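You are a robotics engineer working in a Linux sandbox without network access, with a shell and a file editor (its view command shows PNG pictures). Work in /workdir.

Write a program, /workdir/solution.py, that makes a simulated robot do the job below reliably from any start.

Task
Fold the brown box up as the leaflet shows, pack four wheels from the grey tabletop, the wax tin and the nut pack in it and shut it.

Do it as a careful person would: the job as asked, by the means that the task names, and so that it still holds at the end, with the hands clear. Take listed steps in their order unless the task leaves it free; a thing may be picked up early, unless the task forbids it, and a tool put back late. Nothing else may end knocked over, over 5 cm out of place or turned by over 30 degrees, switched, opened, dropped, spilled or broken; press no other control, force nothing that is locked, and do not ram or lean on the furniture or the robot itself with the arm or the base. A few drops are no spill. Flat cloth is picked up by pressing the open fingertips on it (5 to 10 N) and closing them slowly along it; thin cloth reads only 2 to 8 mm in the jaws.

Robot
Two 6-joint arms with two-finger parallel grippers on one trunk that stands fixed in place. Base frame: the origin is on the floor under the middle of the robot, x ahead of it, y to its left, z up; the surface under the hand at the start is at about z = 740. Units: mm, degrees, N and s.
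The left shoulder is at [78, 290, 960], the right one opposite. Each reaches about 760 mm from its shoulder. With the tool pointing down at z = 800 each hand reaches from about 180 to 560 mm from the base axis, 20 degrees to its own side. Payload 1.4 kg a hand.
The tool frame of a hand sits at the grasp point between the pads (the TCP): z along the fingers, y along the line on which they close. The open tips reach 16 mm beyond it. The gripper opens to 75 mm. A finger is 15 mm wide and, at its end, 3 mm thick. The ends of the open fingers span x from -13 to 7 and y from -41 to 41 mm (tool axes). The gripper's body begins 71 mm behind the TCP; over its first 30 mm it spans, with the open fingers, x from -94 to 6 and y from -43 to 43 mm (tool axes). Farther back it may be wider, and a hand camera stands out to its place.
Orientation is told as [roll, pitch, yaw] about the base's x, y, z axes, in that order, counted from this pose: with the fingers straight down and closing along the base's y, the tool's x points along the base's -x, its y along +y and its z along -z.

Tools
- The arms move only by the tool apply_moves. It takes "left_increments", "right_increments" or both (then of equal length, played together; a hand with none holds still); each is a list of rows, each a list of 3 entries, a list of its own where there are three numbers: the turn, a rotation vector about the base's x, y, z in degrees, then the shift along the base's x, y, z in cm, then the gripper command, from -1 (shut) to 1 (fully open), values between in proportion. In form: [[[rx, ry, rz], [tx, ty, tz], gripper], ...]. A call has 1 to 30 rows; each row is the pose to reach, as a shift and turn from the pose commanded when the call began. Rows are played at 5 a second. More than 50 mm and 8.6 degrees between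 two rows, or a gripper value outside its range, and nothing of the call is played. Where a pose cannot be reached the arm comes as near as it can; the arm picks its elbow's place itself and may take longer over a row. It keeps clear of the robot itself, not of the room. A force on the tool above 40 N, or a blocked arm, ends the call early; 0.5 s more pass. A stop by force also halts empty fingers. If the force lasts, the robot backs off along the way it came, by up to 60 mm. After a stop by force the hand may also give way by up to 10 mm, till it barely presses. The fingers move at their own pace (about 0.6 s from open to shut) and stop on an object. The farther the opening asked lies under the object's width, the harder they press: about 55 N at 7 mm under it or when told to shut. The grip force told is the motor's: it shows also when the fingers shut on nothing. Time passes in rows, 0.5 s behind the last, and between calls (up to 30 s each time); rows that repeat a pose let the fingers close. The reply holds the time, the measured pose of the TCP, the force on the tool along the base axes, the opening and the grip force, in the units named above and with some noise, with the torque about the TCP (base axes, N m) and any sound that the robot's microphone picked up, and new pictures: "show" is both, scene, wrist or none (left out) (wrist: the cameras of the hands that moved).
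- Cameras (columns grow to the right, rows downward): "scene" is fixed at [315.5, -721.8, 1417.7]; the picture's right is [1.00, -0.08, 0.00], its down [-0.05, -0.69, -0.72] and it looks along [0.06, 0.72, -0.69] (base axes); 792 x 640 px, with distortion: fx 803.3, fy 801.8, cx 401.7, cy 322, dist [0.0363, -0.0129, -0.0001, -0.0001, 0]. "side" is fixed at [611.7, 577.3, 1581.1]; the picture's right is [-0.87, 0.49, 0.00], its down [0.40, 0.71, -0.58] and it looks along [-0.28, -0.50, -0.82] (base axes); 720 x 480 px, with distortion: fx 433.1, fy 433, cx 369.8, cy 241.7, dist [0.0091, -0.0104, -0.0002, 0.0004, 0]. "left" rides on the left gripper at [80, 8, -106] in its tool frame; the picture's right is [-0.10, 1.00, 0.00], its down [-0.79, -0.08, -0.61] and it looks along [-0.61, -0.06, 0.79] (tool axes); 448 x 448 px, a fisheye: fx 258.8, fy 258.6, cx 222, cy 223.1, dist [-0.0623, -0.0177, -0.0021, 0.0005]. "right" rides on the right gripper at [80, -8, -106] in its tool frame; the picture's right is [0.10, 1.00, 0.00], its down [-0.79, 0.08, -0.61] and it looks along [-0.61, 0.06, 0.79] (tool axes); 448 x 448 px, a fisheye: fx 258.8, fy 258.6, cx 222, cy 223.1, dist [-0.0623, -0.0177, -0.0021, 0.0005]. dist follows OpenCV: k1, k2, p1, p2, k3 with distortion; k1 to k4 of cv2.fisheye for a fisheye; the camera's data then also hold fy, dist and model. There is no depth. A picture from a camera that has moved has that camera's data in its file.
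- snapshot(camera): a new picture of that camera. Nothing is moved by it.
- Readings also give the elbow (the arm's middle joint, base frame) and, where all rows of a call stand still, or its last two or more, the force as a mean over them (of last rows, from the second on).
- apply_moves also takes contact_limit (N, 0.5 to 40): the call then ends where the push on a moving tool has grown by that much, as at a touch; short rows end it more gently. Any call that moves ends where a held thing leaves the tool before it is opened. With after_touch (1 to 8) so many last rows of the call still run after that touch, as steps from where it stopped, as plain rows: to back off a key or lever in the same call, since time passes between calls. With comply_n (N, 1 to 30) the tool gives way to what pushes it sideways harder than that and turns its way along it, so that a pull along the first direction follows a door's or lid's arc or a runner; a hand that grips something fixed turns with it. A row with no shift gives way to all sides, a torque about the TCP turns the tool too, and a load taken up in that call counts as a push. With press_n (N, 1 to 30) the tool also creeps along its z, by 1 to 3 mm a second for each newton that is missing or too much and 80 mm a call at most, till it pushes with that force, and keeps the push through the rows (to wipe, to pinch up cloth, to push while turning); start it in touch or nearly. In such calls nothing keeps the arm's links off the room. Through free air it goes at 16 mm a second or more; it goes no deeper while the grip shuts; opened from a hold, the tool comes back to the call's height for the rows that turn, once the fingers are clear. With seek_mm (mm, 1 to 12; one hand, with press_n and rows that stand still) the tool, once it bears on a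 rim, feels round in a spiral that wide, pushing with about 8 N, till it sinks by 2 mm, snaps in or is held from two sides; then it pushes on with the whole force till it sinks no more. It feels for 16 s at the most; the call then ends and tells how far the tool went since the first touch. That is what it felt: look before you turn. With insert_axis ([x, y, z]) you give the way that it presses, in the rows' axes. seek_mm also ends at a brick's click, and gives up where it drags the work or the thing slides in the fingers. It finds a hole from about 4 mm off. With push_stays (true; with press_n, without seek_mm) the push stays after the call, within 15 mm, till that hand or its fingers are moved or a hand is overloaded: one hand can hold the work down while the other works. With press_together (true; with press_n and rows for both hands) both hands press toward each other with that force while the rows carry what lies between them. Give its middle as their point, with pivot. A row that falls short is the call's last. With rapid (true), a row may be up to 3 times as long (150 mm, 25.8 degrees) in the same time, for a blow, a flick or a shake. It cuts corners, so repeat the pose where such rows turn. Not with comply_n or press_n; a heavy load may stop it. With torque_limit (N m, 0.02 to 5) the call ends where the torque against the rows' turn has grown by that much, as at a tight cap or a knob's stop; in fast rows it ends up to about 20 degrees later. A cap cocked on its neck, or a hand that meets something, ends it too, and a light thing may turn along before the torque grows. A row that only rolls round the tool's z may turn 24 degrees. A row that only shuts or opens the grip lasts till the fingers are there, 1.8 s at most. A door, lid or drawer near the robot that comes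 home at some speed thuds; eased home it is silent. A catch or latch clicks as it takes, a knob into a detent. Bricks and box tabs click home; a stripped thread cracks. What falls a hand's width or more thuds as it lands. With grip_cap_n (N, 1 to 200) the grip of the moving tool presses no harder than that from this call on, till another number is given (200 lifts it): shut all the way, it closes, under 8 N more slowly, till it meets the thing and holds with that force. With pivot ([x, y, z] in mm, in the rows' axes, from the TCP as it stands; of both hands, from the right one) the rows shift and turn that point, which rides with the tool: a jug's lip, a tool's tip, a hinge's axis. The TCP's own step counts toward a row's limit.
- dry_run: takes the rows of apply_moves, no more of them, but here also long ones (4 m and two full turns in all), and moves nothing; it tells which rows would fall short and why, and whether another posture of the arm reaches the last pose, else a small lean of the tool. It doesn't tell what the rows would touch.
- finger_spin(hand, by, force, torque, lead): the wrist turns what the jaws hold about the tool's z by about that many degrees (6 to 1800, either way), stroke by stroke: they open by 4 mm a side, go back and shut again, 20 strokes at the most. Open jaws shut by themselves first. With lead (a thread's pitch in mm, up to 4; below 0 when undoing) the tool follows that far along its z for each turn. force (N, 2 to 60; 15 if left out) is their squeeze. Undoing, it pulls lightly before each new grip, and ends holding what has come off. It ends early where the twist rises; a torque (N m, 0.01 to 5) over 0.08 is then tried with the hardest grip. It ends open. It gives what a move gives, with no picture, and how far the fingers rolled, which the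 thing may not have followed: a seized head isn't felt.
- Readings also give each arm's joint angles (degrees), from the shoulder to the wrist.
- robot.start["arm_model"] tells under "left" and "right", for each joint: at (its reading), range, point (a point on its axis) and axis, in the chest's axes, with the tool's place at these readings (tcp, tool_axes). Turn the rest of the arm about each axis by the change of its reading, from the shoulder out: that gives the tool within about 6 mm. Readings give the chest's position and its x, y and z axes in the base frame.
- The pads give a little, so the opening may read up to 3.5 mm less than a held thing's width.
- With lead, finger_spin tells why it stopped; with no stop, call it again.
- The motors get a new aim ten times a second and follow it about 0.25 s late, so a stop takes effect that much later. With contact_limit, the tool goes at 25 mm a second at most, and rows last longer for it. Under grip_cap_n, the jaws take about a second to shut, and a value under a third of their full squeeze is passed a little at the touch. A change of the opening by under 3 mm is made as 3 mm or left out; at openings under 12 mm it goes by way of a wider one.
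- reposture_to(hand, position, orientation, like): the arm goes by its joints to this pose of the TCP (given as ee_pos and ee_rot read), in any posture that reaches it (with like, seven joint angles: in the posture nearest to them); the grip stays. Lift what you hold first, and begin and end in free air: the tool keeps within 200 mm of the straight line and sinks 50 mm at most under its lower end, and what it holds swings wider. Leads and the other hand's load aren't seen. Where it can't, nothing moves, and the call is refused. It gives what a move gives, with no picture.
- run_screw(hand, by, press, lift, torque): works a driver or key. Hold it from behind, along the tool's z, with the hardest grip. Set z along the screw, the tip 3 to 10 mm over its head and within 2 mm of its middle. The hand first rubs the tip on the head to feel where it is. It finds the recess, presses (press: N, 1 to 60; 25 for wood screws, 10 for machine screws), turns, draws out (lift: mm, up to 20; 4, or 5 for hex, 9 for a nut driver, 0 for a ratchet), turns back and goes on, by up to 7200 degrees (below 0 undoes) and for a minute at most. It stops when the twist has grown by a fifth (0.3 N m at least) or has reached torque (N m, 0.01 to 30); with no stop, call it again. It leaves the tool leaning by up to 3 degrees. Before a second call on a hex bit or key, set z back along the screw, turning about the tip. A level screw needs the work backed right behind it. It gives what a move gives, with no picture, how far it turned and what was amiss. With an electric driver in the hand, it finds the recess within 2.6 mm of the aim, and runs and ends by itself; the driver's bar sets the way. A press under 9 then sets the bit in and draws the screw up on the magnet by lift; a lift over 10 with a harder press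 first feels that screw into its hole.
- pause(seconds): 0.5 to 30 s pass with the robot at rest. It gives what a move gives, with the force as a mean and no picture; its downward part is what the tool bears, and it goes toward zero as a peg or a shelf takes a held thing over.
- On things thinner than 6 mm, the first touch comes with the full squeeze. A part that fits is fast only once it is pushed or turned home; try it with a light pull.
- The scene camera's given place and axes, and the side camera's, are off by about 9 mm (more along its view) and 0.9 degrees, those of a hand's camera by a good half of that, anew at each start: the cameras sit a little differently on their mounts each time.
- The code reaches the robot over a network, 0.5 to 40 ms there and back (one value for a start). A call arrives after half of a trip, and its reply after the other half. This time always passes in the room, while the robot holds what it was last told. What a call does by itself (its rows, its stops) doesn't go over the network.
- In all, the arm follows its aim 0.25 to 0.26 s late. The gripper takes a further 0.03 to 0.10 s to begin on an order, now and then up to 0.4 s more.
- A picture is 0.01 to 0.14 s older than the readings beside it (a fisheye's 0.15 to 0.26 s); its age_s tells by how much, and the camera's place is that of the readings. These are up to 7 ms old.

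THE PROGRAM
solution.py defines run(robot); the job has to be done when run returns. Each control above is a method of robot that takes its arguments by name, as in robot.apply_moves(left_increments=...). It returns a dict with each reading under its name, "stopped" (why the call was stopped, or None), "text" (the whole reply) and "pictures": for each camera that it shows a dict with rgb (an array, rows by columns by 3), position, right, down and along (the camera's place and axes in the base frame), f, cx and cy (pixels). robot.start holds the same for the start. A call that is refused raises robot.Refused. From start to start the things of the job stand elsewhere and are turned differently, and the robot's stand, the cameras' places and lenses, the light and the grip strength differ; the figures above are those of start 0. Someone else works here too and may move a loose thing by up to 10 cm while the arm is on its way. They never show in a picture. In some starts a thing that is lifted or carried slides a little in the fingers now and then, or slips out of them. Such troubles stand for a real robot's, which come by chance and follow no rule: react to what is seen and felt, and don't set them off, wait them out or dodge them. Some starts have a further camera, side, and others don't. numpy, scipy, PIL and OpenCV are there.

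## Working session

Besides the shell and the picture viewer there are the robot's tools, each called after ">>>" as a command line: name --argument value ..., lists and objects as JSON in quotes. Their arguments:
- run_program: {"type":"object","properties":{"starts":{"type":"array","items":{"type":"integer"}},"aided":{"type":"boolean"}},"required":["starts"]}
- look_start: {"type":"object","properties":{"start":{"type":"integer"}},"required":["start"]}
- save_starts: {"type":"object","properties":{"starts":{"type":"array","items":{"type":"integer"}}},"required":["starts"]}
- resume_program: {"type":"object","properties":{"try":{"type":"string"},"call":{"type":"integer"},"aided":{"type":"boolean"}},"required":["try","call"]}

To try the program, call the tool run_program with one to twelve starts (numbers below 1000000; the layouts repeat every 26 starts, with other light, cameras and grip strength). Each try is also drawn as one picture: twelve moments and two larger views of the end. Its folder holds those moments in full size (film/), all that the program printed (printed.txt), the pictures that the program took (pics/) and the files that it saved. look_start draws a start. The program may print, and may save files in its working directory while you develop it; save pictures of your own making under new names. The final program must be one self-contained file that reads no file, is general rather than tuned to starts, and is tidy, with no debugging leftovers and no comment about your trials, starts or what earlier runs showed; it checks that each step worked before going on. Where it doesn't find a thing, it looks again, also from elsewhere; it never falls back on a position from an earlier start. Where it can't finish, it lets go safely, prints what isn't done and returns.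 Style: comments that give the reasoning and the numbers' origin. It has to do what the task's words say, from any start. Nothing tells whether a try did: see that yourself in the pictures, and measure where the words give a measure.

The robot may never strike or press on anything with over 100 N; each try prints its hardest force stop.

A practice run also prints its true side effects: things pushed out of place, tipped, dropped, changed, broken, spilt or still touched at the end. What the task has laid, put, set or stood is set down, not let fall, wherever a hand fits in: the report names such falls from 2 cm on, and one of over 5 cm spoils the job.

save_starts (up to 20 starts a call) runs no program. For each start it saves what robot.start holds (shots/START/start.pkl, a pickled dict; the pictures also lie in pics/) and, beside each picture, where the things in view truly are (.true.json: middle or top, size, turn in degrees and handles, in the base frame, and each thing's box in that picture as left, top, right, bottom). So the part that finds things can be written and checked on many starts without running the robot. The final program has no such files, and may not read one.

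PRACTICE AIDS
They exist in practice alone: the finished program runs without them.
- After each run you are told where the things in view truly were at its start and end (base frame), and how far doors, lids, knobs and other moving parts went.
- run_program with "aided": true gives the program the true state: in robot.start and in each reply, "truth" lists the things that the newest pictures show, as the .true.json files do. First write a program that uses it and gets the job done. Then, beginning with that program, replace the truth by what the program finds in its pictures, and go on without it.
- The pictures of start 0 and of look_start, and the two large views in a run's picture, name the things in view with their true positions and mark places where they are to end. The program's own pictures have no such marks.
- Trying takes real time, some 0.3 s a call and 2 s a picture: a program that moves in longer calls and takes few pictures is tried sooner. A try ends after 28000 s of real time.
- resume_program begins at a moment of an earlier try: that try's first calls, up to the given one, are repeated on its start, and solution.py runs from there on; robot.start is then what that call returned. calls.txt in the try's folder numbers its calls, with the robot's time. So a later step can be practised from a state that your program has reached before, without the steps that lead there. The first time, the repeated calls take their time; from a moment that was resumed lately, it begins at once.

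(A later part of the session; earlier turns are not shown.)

```bash
cd /workdir; cat dev/fake.py; ls dev dev/src_051; nproc; free -g
```

```text
# kinematic stand-in: python3 dev/fake.py STARTS [first last] [-v]   (runs src on true layouts; reports tight clearances)
import sys,types,os,glob,json,pickle
sol=types.ModuleType('s'); exec(compile(open('solution.py').read(),'solution.py','exec'),sol.__dict__)
globals().update({k:v for k,v in sol.__dict__.items() if not k.startswith('__')}); sol.FAKE=True
class Fake:
    def __init__(s,st):
        s.c={h:read_pose(st,h) for h in SIGN}; s.w={h:75 for h in SIGN}; s.t=0; s.m={}; s.start=s.reply(); s.calls=0; s.d=None; s.seen=set()
    def reply(s):
        r={'time':s.t,'stopped':None,'text':'','pictures':{}}
        for h,(p,R) in s.c.items():
            q=inverse(h,p,R)
            r.update({h+'_ee_pos':p,h+'_ee_rot':Rotation.from_matrix(R@DOWN.T).as_euler('xyz',degrees=True),h+'_opening':max(s.w[h],2),h+'_ft_force':[0,0,0],h+'_joint angles':np.insert(q if q is not None else np.zeros(6),2,0)})
        return r
    def pause(s,seconds): s.t+=seconds; return s.reply()
    def apply_moves(s,show=None,**kw):
        c0=dict(s.c); inc={h:kw[h+'_increments'] for h in SIGN if h+'_increments' in kw}; s.calls+=1
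        f=sys._getframe(1); names=[]
        while f: names.append(f.f_code.co_name); f=f.f_back
        free='travel' in names; rim=rim_points(s.d.b.frames())
        for k in range(len(next(iter(inc.values())))):
            for h,rows in inc.items():
                r,t,g=rows[k]; s.c[h]=(c0[h][0]+10*A(t),turn(r)@c0[h][1]); s.w[h]=(g+1)*37.5
            s.t+=.2; B={}
            for h in SIGN:
                q=inverse(h,*s.c[h])
                if q is None: s.m['reach']=-99; continue
                B[h]=arm_spheres(h,q,s.w[h])
                if h in inc:
                    b=B[h]; n=HAND_BALLS
                    s.low('joint',min((q-JOINT_RANGE[:,0]).min(),(JOINT_RANGE[:,1]-q).min())); s.low('elbow',q[2]-20)
                    s.low('body',(np.hypot(np.maximum(b[:n,0]-163,0),np.maximum(b[:n,2]-850,0))-b[:n,3]).min())
                    s.low('table',(b[b[:,3]>12,2]-b[b[:,3]>12,3]).min()-740)
                    s.low('easel',(np.maximum(np.interp(b[:,1],[30,130,400],[600,550,490])+.3*(b[:,2]-740)-b[:,0],30-b[:,1])-b[:,3]).min())
                    if free: s.low('box',(cdist(rim,b[:,:3])-b[:,3]).min())
                    if THINGS and s.d.stage not in(1,15): s.low('things',(cdist(np.vstack([t.rim() for t in THINGS]),b[:,:3])-b[:,3]).min())
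            if len(B)==2: s.low('hands',(cdist(B['left'][:,:3],B['right'][:,:3])-B['left'][:,3:]-B['right'][:,3]).min())
        s.t+=.5; return s.reply()
    def low(s,k,v): s.m[k]=min(s.m.get(k,1e9),v)
    def report(s,d,paths,f):
        lim=dict(joint=4,elbow=12,body=10,table=8,easel=0,hands=18,reach=0,box=3,things=8)
        bad={k:round(v) for k,v in s.m.items() if v<lim[k] or '-v' in sys.argv}
        if bad: print('    %s:%d'%(f.f_code.co_name,f.f_lineno),list(paths),bad)
        s.m={}
sol.Arm.force_for=lambda s,m:np.zeros(3)
sol.Worker.miss=lambda s,h:np.zeros(3)
sol.Hands.look=lambda s,names:[types.SimpleNamespace(name=n) for n in names]
sol.Belief.fit=lambda s,v:[1]; sol.Belief.measure_fingertips=lambda s,v:1; sol.find_things=lambda *a:[]
def track(s,*a,**k):
    if k.get('distance',0)>200: s.x[POSE]=BOX
    return 1
sol.Belief.track=track
sol.Packer.sight=lambda s,v:list(THINGS)
def opening(s,h):
    L=sys._getframe(1).f_locals
    return L['thickness'] if 'thickness' in L else L['size'][1] if 'size' in L else 50
sol.Worker.opening=opening
pick=sol.Packer.pick
def mypick(s,thing,things,*a):
    g=s.plan_grip(thing,things,*a); r=pick(s,thing,things,*a); s.held=thing,r; s.txt='%s %s %s'%(thing.name,fmt(thing.place[:2]),fmt(g[:3])); return r
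sol.Packer.pick=mypick; sd=sol.Packer.set_down
def mysd(s,hand,aim):
    t,(lean,tw)=s.held; yaw=np.degrees(np.arctan2(-aim.rot[0,1],aim.rot[1,1]))
    THINGS[[i for i,o in enumerate(THINGS) if o is t][0]]=Thing(t.name,aim.place,yaw-tw,1); print('  ',s.txt,'->',fmt(aim.place[:2]),'%.0f'%yaw); return sd(s,hand,aim)
sol.Packer.set_down=mysd
args=[a for a in sys.argv[1:] if a!='-v']
for start in eval(args[0]):
    T={}
    for f in glob.glob(f'shots/{start}/pics/*.true.json'):
        for t in json.load(open(f))['things']:
            if 'centre' in t and 'moves' not in t: T[(t['name'],tuple(t['centre']))]=t
    THINGS=[Thing(n,A([*c[:2],TABLE]),t['yaw'],1) for (n,c),t in T.items() if n in KINDS]
    BOX=[[*c[:2],t['yaw']+90] for (n,c),t in T.items() if n=='brown box'][0]
    r=Fake(pickle.load(open(f'shots/{start}/start.pkl','rb'))); d=r.d=sol.Dev(r); print('start',start,BOX)
    for i,(name,step) in enumerate(d.plan()):
        d.stage=i
        if len(args)>1 and i>int(args[1]): break
        if len(args)==1: print(' ==',i,name,'t=%.0f calls=%d'%(r.t,r.calls))
        try: step()
        except Unfinished as e: print('FAILED',name,e); break
    print(' t=%.0f calls=%d'%(r.t,r.calls))
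dev:
avg.py
blank.npy
cam.py
col.py
dbg.py
e1.py
e10.py
e2.py
e3.py
e4.py
e5.py
e6.py
e7.py
e8.py
e9.py
fake.py
fing.py
fit1.py
fit2.py
fit_012_start2.pkl
fit_012_start24.pkl
kin.py
l3.png
lag.py
lay.png
lay.py
lib0.py
lst.py
model.py
mont.py
o1.txt
o2.txt
ov.py
r2.py
r3.py
r4.py
r5.py
r6.py
reach.py
sheet0.png
sheet1.png
sheet2.png
side0.png
src_051
t1.py
t2.py
t3.py
top.py
topv.png
v.png
v2.png
vis.py

dev/src_051:
a_geom.py
b_see.py
c_move.py
d_fold.py
2
               total        used        free      shared  buff/cache   available
Mem:               3           0           3           0           0           3
Swap:              0           0           0
```

```bash
cd /workdir && cat dev/src_051/d_fold.py | head -220
```

```text
# ---------------------------------------------------------------- the job

TIP = A([0.0, 0.0, 15.7])           # the middle between the fingers' ends, in tool axes
WORK_PLACE = A([385.0, -55.0])     # both hands reach all round a box here, and stay clear of the easel
HOME = {"left": A([290.0, 220.0, 960.0]), "right": A([290.0, -380.0, 960.0])}
WRIST_TILT = {"left": 28, "right": 14}      # toward the robot: lets the wrist lean far over the box
HOLD = 16.0                         # N on the floor panel; twice what it takes to fold a wall


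def steps(first, last, size=10):
    return np.linspace(first, last, 2 + int(abs(last - first) / size))[1:]


def finger_edges(opening):
    """Points along the four long edges of both fingers, in tool axes."""
    behind = np.arange(0, 66, 1.5)
    thick = np.interp(behind, [0, 25, 65], [3, 6.5, 23])
    return np.vstack([np.c_[x + 0 * behind, s * (opening / 2 + y * thick), TIP[2] - behind]
                      for x in (6.7, -13 - behind) for y in (0, 1) for s in (1, -1)])


def easy_axes(hand, place, yaw=0.0, outward=0.0):
    """Fingers down, but leant toward the shoulder where the arm would else be stretched out."""
    inward = unit([60 - place[0], 300 * SIGN[hand] - place[1]])
    for lean in range(0, 50, 5):
        rot = tool_axes(yaw, lean * inward + [0, SIGN[hand] * outward])
        joints = inverse(hand, place - rot @ TIP, rot)
        if joints is not None and joints[2] > 45:
            break
    return rot


class Job:
    def __init__(self, robot):
        self.belief = Belief()
        self.hands = Hands(robot, self.belief)

    # ----- small moves

    def at(self, place, rot, opening, point=TIP, push=(0, 0, 0), panel="floor", angle=None, folds=()):
        """An aim given in the flat blank's coordinates, carried along by that panel (folded to that angle)."""
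        angles = {**self.belief.angles(), **dict(folds), **({} if angle is None else {panel: angle})}
        axes, shift = panel_frames(angles, *self.belief.box())[panel]
        return Aim(axes @ A(place, float) + shift, axes @ rot, opening, point, axes @ A(push, float))

    def way(self, vector):
        return self.belief.box()[0] @ A(vector, float)

    def hinge(self, name):
        axes, shift = self.belief.frames()[name]
        return axes @ PANELS[name].axis, axes @ PANELS[name].pivot + shift

    def go(self, hand, *aims, **options):
        self.both({hand: list(aims)}, **options)

    def both(self, paths, yielding=False, **options):
        """Card that yields between the jaws is taken for a lost load and stops the call: then go on to the last aims."""
        for _ in range(4):
            if self.hands.move(paths, **options):
                return
            if not (yielding and "left the tool" in self.hands.trouble):
                break
            paths = {hand: path[-1:] for hand, path in paths.items()}
        raise Unfinished("a hand met something: " + self.hands.trouble)

    def wait(self, seconds):
        self.hands.reply = self.hands.robot.pause(seconds=seconds)

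    def travel(self, hand, goal, *then, height=110, **options):
        """Through free air by the joints, which never leaves the arm's reach, arching up to that height."""
        start = self.hands.aim(hand)
        first, last = self.hands.arms[hand].joints_for(start), self.hands.arms[hand].joints_for(goal)
        route = []
        for share in np.linspace(0, 1, 3 + int(np.abs(last - first).max() / 5))[1:-1]:
            tcp, rot = forward(hand, first + share * (last - first) + self.belief.joint_error(hand))[:2]
            lift = min(TABLE + height, *(end.tcp[2] + 2 * np.linalg.norm((tcp - end.tcp)[:2]) for end in (start, goal))) - tcp[2]
            while lift > 0 and joint_margin(hand, tcp + lift * Z, rot) < 0:
                lift -= 5
            route.append(Aim(tcp + max(lift, 0) * Z, rot, start.opening + share * (goal.opening - start.opening)))
        self.go(hand, *route, goal, *then, speed=200, **options)

    def draw_back(self, hand, distance=50, opening=None):
        """Take the push off, open to that width and draw back along the fingers."""
        aim = self.hands.aim(hand).but(push=0 * Z)
        aim = aim if opening is None else aim.but(opening=opening)
        self.go(hand, aim, *[aim] * (opening is not None), aim.but(-distance * aim.rot[:, 2]), speed=120)

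    def withdraw(self, hand, distance=50, opening=None):
        self.draw_back(hand, distance, opening)
        self.travel(hand, Aim(HOME[hand], DOWN, 75))

    def press(self, hand, x, y, force=HOLD):
        """Hold the box down with shut fingers. They touch slowly, since a blow would stop the arm."""
        spot = self.at((x, y, CARD), DOWN, 0)
        spot = spot.but(rot=easy_axes(hand, spot.place, outward=22))
        spot = spot.but(point=TIP + X * (6.7 if spot.rot[2, 0] < 0 else -13))
        self.travel(hand, spot.but(70 * Z), spot.but(12 * Z))
        self.go(hand, spot.but(-4 * Z), speed=20)
        self.go(hand, spot.but(-Z, push=-force * Z))

    def braced(self, hand, *aims, hold=-HOLD * Z, **options):
        """Move one hand while the other, which holds the box, leans against its push."""
        holder = self.hands.aim(OTHER[hand])
        self.both({hand: list(aims), OTHER[hand]: [holder.but(push=hold - aim.push * [1, 1, 0]) for aim in aims]}, **options)

    def follow(self, hand, aims, most=14, **options):
        """Go through the aims against springy card, adding to their push what each miss shows to be lacking."""
        extra = np.zeros(3)
        for aim in aims:
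            for _ in range(4):
                push = aim.push + extra
                push *= min(1, most / (np.linalg.norm(push) + 1e-9))
                self.braced(hand, aim.but(push=push), yielding=True, **options)
                miss = aim.place - self.hands.place(hand, aim.point)
                extra = push - aim.push + np.clip(0.7 * self.hands.arms[hand].force_for(miss), -2, 2)
                if np.linalg.norm(miss) < 6:
                    break

    def observe(self, *cameras, moved=(6, 2)):
        self.belief.box_may_have_moved(*moved)
        return self.belief.fit(self.hands.look(cameras))

    # ----- the sides

    def side_pinch(self, side, angle, opening, x=0, depth=25, tilt=None):
        """The fingers astride a side wall, their ends so far down from its upper edge."""
        s = SIGN[side]
        rot = turn(-s * 90 * X) @ turn(-(WRIST_TILT[side] if tilt is None else tilt) * Y) @ DOWN
        return self.at((x, s * (HALF_Y + WALL - depth), CARD / 2), rot, opening, panel=side + " side", angle=angle)

    def roll(self, hand, crease, start, end, push=-3 * Z, **options):
        """Swing the pinched card about its crease. The slight push keeps the crease on the table."""
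        axis, pivot = self.hinge(crease)
        aim = self.hands.aim(hand).but(push=push)
        self.go(hand, *[aim.turned(axis * (angle - start), pivot) for angle in steps(start, end)], **options)

    def shut_on_card(self, hand):
        """Shut the jaws and take the place where the hand has come to rest as its aim."""
        aim = self.hands.aim(hand).but(opening=0)
        self.go(hand, aim, rest=3)
        self.go(hand, aim.but(place=self.hands.place(hand, aim.point)))
        return 1.0 < self.hands.reply[hand + "_opening"] < 5

    def lift_back_ear(self):
        """No finger gets under flat card. But a finger's corner, pushed on the cut edge of the small
        back ear, lifts it by friction; the ear then stays up by some 20 degrees."""
        rot = turn(14.6 * Z) @ turn(12 * X) @ turn(-5 * Y) @ DOWN        # one corner of one finger leads
        corner, edge, out = A([6.7, -20, 15.7]), A([124.2, -154, 0]), A([0.447, -0.894, 0])

        def on_ear(gap, push, angle=0, rise=0):
            aim = self.at(edge + gap * out, DOWN, 40, corner, push, "right back ear", angle)
            return aim.but(rise * Z, rot=self.way(rot))

        self.press("left", 0, 20)
        self.travel("right", on_ear(10, 0 * Z, rise=40), on_ear(6, 0 * Z, rise=8))
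        self.go("right", on_ear(3, -Z), speed=25)
        self.go("right", on_ear(-3, -5.5 * out - Z), speed=10)
        self.go("right", *[on_ear(-3, -5.5 * out + Z * min(2, a / 12), a, 1.5 + min(4, a / 6)) for a in steps(0, 48, 8)], speed=50, rest=8)
        self.go("right", self.hands.aim("right").but(self.way([6, -25, -5]), push=0 * Z))

    def raise_right_side(self):
        """The lower finger goes under the raised ear. Shutting the jaws on it swings the side up."""
        rot, corner = turn(45 * X) @ DOWN, A([6.7, -27.5, 15.7])
        self.go("right", self.at((104, -178, 30), rot, 55, corner), self.at((104, -170, 6), rot, 55, corner), speed=100)
        self.go("right", self.at((104, -146, 5), rot, 55, corner), speed=30)
        self.go("right", self.at((104, -142, 7), rot, 40, A([6.7, -20, 15.7])), self.side_pinch("right", 45, 0, 111, 22, 0), speed=30)
        self.shut_on_card("right")
        self.withdraw("left")
        self.roll("right", "right side", 45, 90, rest=8)
        self.roll("right", "right side", 90, 50, 0 * Z)
        self.draw_back("right", opening=30)
        self.belief.assume_crease("right side", 45, 6)

    def take_side(self, side, **where):
        angle = self.belief.angles()[side + " side"]
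        self.travel(side, self.side_pinch(side, angle, 36, depth=-25, **where), height=0)
        self.go(side, self.side_pinch(side, angle, 36, **where))
        return self.shut_on_card(side)

    def carry_box(self, hand, x, y, yaw):
        """Slide the box by the wall that the hand holds."""
        change = A([x, y, yaw]) - self.belief.x[[0, 1, 5]]
        aim, middle = self.hands.aim(hand).but(push=0 * Z), self.belief.box()[1]
        self.go(hand, *[aim.turned(change[2] * share * Z, middle).but(share * change * [1, 1, 0]) for share in steps(0, 1, 0.13)], rest=1)
        self.belief.x[[0, 1, 5]] += change

    def crush(self, hand, name, along, angle=165, yaw=0, tilt=0, seconds=4):
        """Card keeps only about 0.57 of the angle to which it was held, so a raised panel is folded nearly flat.
        One fingertip stands on the panel next to it and pins the box, while the closing jaws sweep it over."""
        panel, lean = PANELS[name], 24
        out = np.cross(Z, panel.axis)
        distance = ((panel.corners - panel.pivot[:2]) @ out[:2]).max() + 7
        spot = panel.pivot + along * np.abs(panel.axis) - distance * out + CARD / 2 * Z
        upright = turn(-tilt * np.cross(Z, np.abs(panel.axis))) @ tool_axes(yaw)
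        inner, slope = -np.sign(upright[:, 1] @ out), np.tan(np.radians(180 - angle))
        last = distance * slope / (sin(lean) + cos(lean) * slope) - 1.5

        def astride(leaning, opening, force, lift=0):
            point = (6.7 if tilt else -3, inner * (opening / 2 + 1.5), TIP[2])
            return self.at(spot + lift * Z, turn(panel.axis * leaning) @ upright, opening, point, -force * Z, panel.parent)

        sweep = [astride(np.interp(w, [55, 75], [lean, 4]), w, 22) for w in steps(75, last, 6)]
        self.travel(hand, astride(4, 75, 0, 65), astride(4, 75, 0, 12), height=0)
        self.go(hand, astride(4, 75, 0, -4), speed=20)
        self.go(hand, astride(4, 75, 18), *sweep, rest=5 * seconds, yielding=True)
        self.go(hand, *sweep[::-2], astride(4, 75, 16), astride(4, 75, 0), astride(4, 75, 0, 65), speed=100, yielding=True)
        self.belief.assume_crease(name, 0.57 * angle, 4)

    def set_side(self, side, start):
        """Card keeps about 0.6 of the angle to which it was held, so the wall is folded over till its ears touch."""
        self.roll(side, side + " side", start, 140, rest=40)
        self.roll(side, side + " side", 140, 85, 0 * Z)
        self.belief.assume_crease(side + " side", 82, 3)

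    def tip_box(self, hand, angle, x):
        """Pitch the box about a line across it, by the pinched wall. Returns the aims that lower it again."""
        aim = self.hands.aim(hand).but(push=0 * Z)
        aims = [aim.turned(self.way(Y) * a, self.at((x, 0, 0), DOWN, 0).place) for a in np.linspace(0, angle, 4)]
```

```bash
cd /workdir && for s in 0 9 13 2; do echo "--- $s"; cat runs/052_start$s/printed.txt | cut -c1-260; done; python3 dev/lay.py 2>/dev/null | head -40
```

```text
--- 0
== 0 find the flat box (real 0)
  box [308.3 -47.6  -0.3] true (312.0, -48.0, 741.0, 0.0, 0) errors [-0.7  0.5 -0.1  1.9 -0.4  0.6] [ 0.6 -0.6  0.6  0.6  2.   2.6]
SAVED s1 t 33.8
== 1 make room for folding (real 64)
  pick wheel 385,193 0,340,20,75
  set wheel 430,240 err 9,-3 z 754.0 tilt 0 short -1.9 slid 0,0,0
  pick wheel 304,184 0,330,20,75
  set wheel 310,380 err 11,-2 z 754.0 tilt 0 short -1.6 slid 0,0,0
  pick wax tin 329,-264 0,10,20,75
  set wax tin 335,-410 err 8,-1 z 753.0 tilt 0 short -1.1 slid 0,0,0
  pick nut pack 443,-338 0,394,20,75
  set nut pack 435,-410 err 4,5 z 751.0 tilt 0 short -0.7 slid 0,0,0
SAVED s2 t 133.5
== 2 slide the flat box into place (real 256)
  1 OBS 385,-55,0 -> 366,-48,-1 err [-3.1  0.2 -0.1] 100% 
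  2 OBS 385,-55,0 -> 379,-51,-1 err [-2.8 -0.3  0.3] 98% 
SAVED s3 t 184.8
ALL DONE
--- 9
== 0 find the flat box (real 0)
  box [ 349.  -109.4  -25. ] true (359.0, -108.0, 741.0, -24.0, 0) errors [ 0.7 -0.   0.4  0.9 -0.3 -5.4] [-0.3  0.4 -0.5  3.7  0.3 -1.8]
SAVED s1 t 34.2
== 1 make room for folding (real 67)
  pick wheel 385,112 0,330,20,75
  set wheel 290,240 err 5,-2 z 754.0 tilt 0 short -0.7 slid 0,0,0
  pick wheel 494,192 0,10,20,75
  set wheel 410,360 err 4,2 z 754.0 tilt 0 short -1.5 slid 0,0,0
  pick wheel 569,25 2,20,32,75
  0 pick:1081 l 157,212,35 d -1,-1,-38 F -4,1,2 w56 
trying again, since the left hand does not reach [573.  13. 815.]
  pick wheel 564,29 1,10,32,75
  set wheel 310,340 err 0,-6 z 754.0 tilt 0 short -3.5 slid 2,0,-1
  pick nut pack 481,-398 0,335,20,75
  set nut pack 435,-410 err 11,8 z 751.0 tilt 0 short 0.6 slid 0,0,0
  pick wax tin 302,-353 0,330,20,75
  set wax tin 335,-410 err 14,6 z 753.0 tilt 0 short -1.1 slid 0,0,0
SAVED s2 t 178.8
== 2 slide the flat box into place (real 337)
  1 OBS 385,-55,0 -> 377,-73,-23 err [-10.5  -1.4  -0.4] 99% 
  2 OBS 385,-55,0 -> 385,-66,-22 err [-10.3  -1.6  -0.3] 99% 
  3 OBS 385,-55,0 -> 385,-65,-22 err [-9.8 -0.9 -0.2] 100% 
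  4 OBS 385,-55,0 -> 386,-64,-22 err [-10.2  -1.3  -1.2] 99% 
FAILED slide the flat box into place it did not work in 4 tries
--- 13
== 0 find the flat box (real 0)
  box [412.2 -49.2 -16.2] true (401.0, -60.0, 741.0, -17.0, 0) errors [-0.8  0.3 -0.9  0.3  2.7 -1.2] [ 1.4 -1.3  1.6 -5.  -1.1 -2. ]
SAVED s1 t 34.5
== 1 make room for folding (real 64)
  pick wheel 469,167 0,320,20,75
  set wheel 390,240 err -8,-10 z 754.0 tilt 0 short -0.2 slid 0,0,0
  pick wheel 568,157 13,10,32,75
  set wheel 430,320 err -10,-15 z 754.0 tilt 0 short -2.4 slid 2,0,-1
  pick wheel 580,260 21,10,32,75
  set wheel 390,400 err -9,-17 z 754.0 tilt 0 short -1.7 slid 2,0,-1
  pick wax tin 534,-376 0,350,20,75
  set wax tin 435,-410 err -19,-11 z 753.0 tilt 0 short -0.8 slid 0,0,0
  pick nut pack 641,-323 1,381,32,75
  set nut pack 375,-490 err -21,-8 z 751.0 tilt 0 short -1.4 slid 2,0,-1
SAVED s2 t 170.4
== 2 slide the flat box into place (real 316)
  1 OBS 385,-55,0 -> 394,-51,-13 err [11.2 10.3  1.4] 86% 
  2 OBS 385,-55,0 -> 394,-51,-13 err [11.3 10.2  1.5] 86% 
  3 OBS 385,-55,0 -> 394,-51,-13 err [11.4  9.9  1.5] 86% 
  4 OBS 385,-55,0 -> 395,-51,-13 err [11.5  9.9  1.5] 86% 
FAILED slide the flat box into place it did not work in 4 tries
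--- 2
== 0 find the flat box (real 0)
  box [400.  -66.5  -9.6] true (391.0, -73.0, 741.0, -10.0, 0) errors [-0.9  0.7 -1.   0.8  2.1  1.1] [ 1.  -0.8  0.7 -3.2  0.9  4.5]
SAVED s1 t 34.2
== 1 make room for folding (real 65)
  pick wheel 344,192 0,340,20,75
  set wheel 350,240 err -6,-8 z 754.0 tilt 0 short -0.4 slid 0,0,0
  pick wheel 248,224 1,270,20,75
  set wheel 290,320 err -4,-7 z 754.0 tilt 0 short 0.2 slid 0,0,0
  pick wheel 226,114 3,320,-8,75
  0 pick:1077 l -212,144,31 d 0,0,0 F 0,0,2 w75  left hand out of reach, approached as far as the arm can: row 6 (row 6: the arm would meet the robot's body; short by 7.0 mm and 0.0 degrees)
trying again, since a move was stopped: left hand out of reach, approached as far as the arm can: row 6 (row 6: the arm would meet the robot's body; short by 7.0 mm and 0.0 degrees)
  resync left [ 4.3 -1.3  2.9]
  pick wheel 226,115 3,320,-8,75
  set wheel 390,320 err 1,-11 z 754.0 tilt 0 short 1.6 slid -4,0,0
  pick nut pack 505,-413 0,323,20,75
  set nut pack 435,-410 err -14,-7 z 751.0 tilt 0 short -0.4 slid 0,0,0
  pick wax tin 304,-360 0,310,20,75
  set wax tin 335,-410 err -11,-6 z 753.0 tilt 0 short -0.3 slid 0,0,0
SAVED s2 t 180.6
== 2 slide the flat box into place (real 330)
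  1 OBS 385,-55,0 -> 394,-62,-9 err [9.  6.5 0.4] 100% 
  2 OBS 385,-55,0 -> 394,-62,-9 err [8.9 6.4 0.4] 100% 
  3 OBS 385,-55,0 -> 393,-61,-9 err [9.  6.1 0.4] 100% 
  4 OBS 385,-55,0 -> 393,-61,-9 err [9.1 6.1 0.4] 100% 
FAILED slide the flat box into place it did not work in 4 tries
wax tin 26 [ 230. -391.] [ 620. -253.]
leaflet 1 [707. 354.] [707. 354.]
wheel 104 [209.  22.] [587. 416.]
nut pack 26 [ 277. -422.] [ 640. -179.]
```

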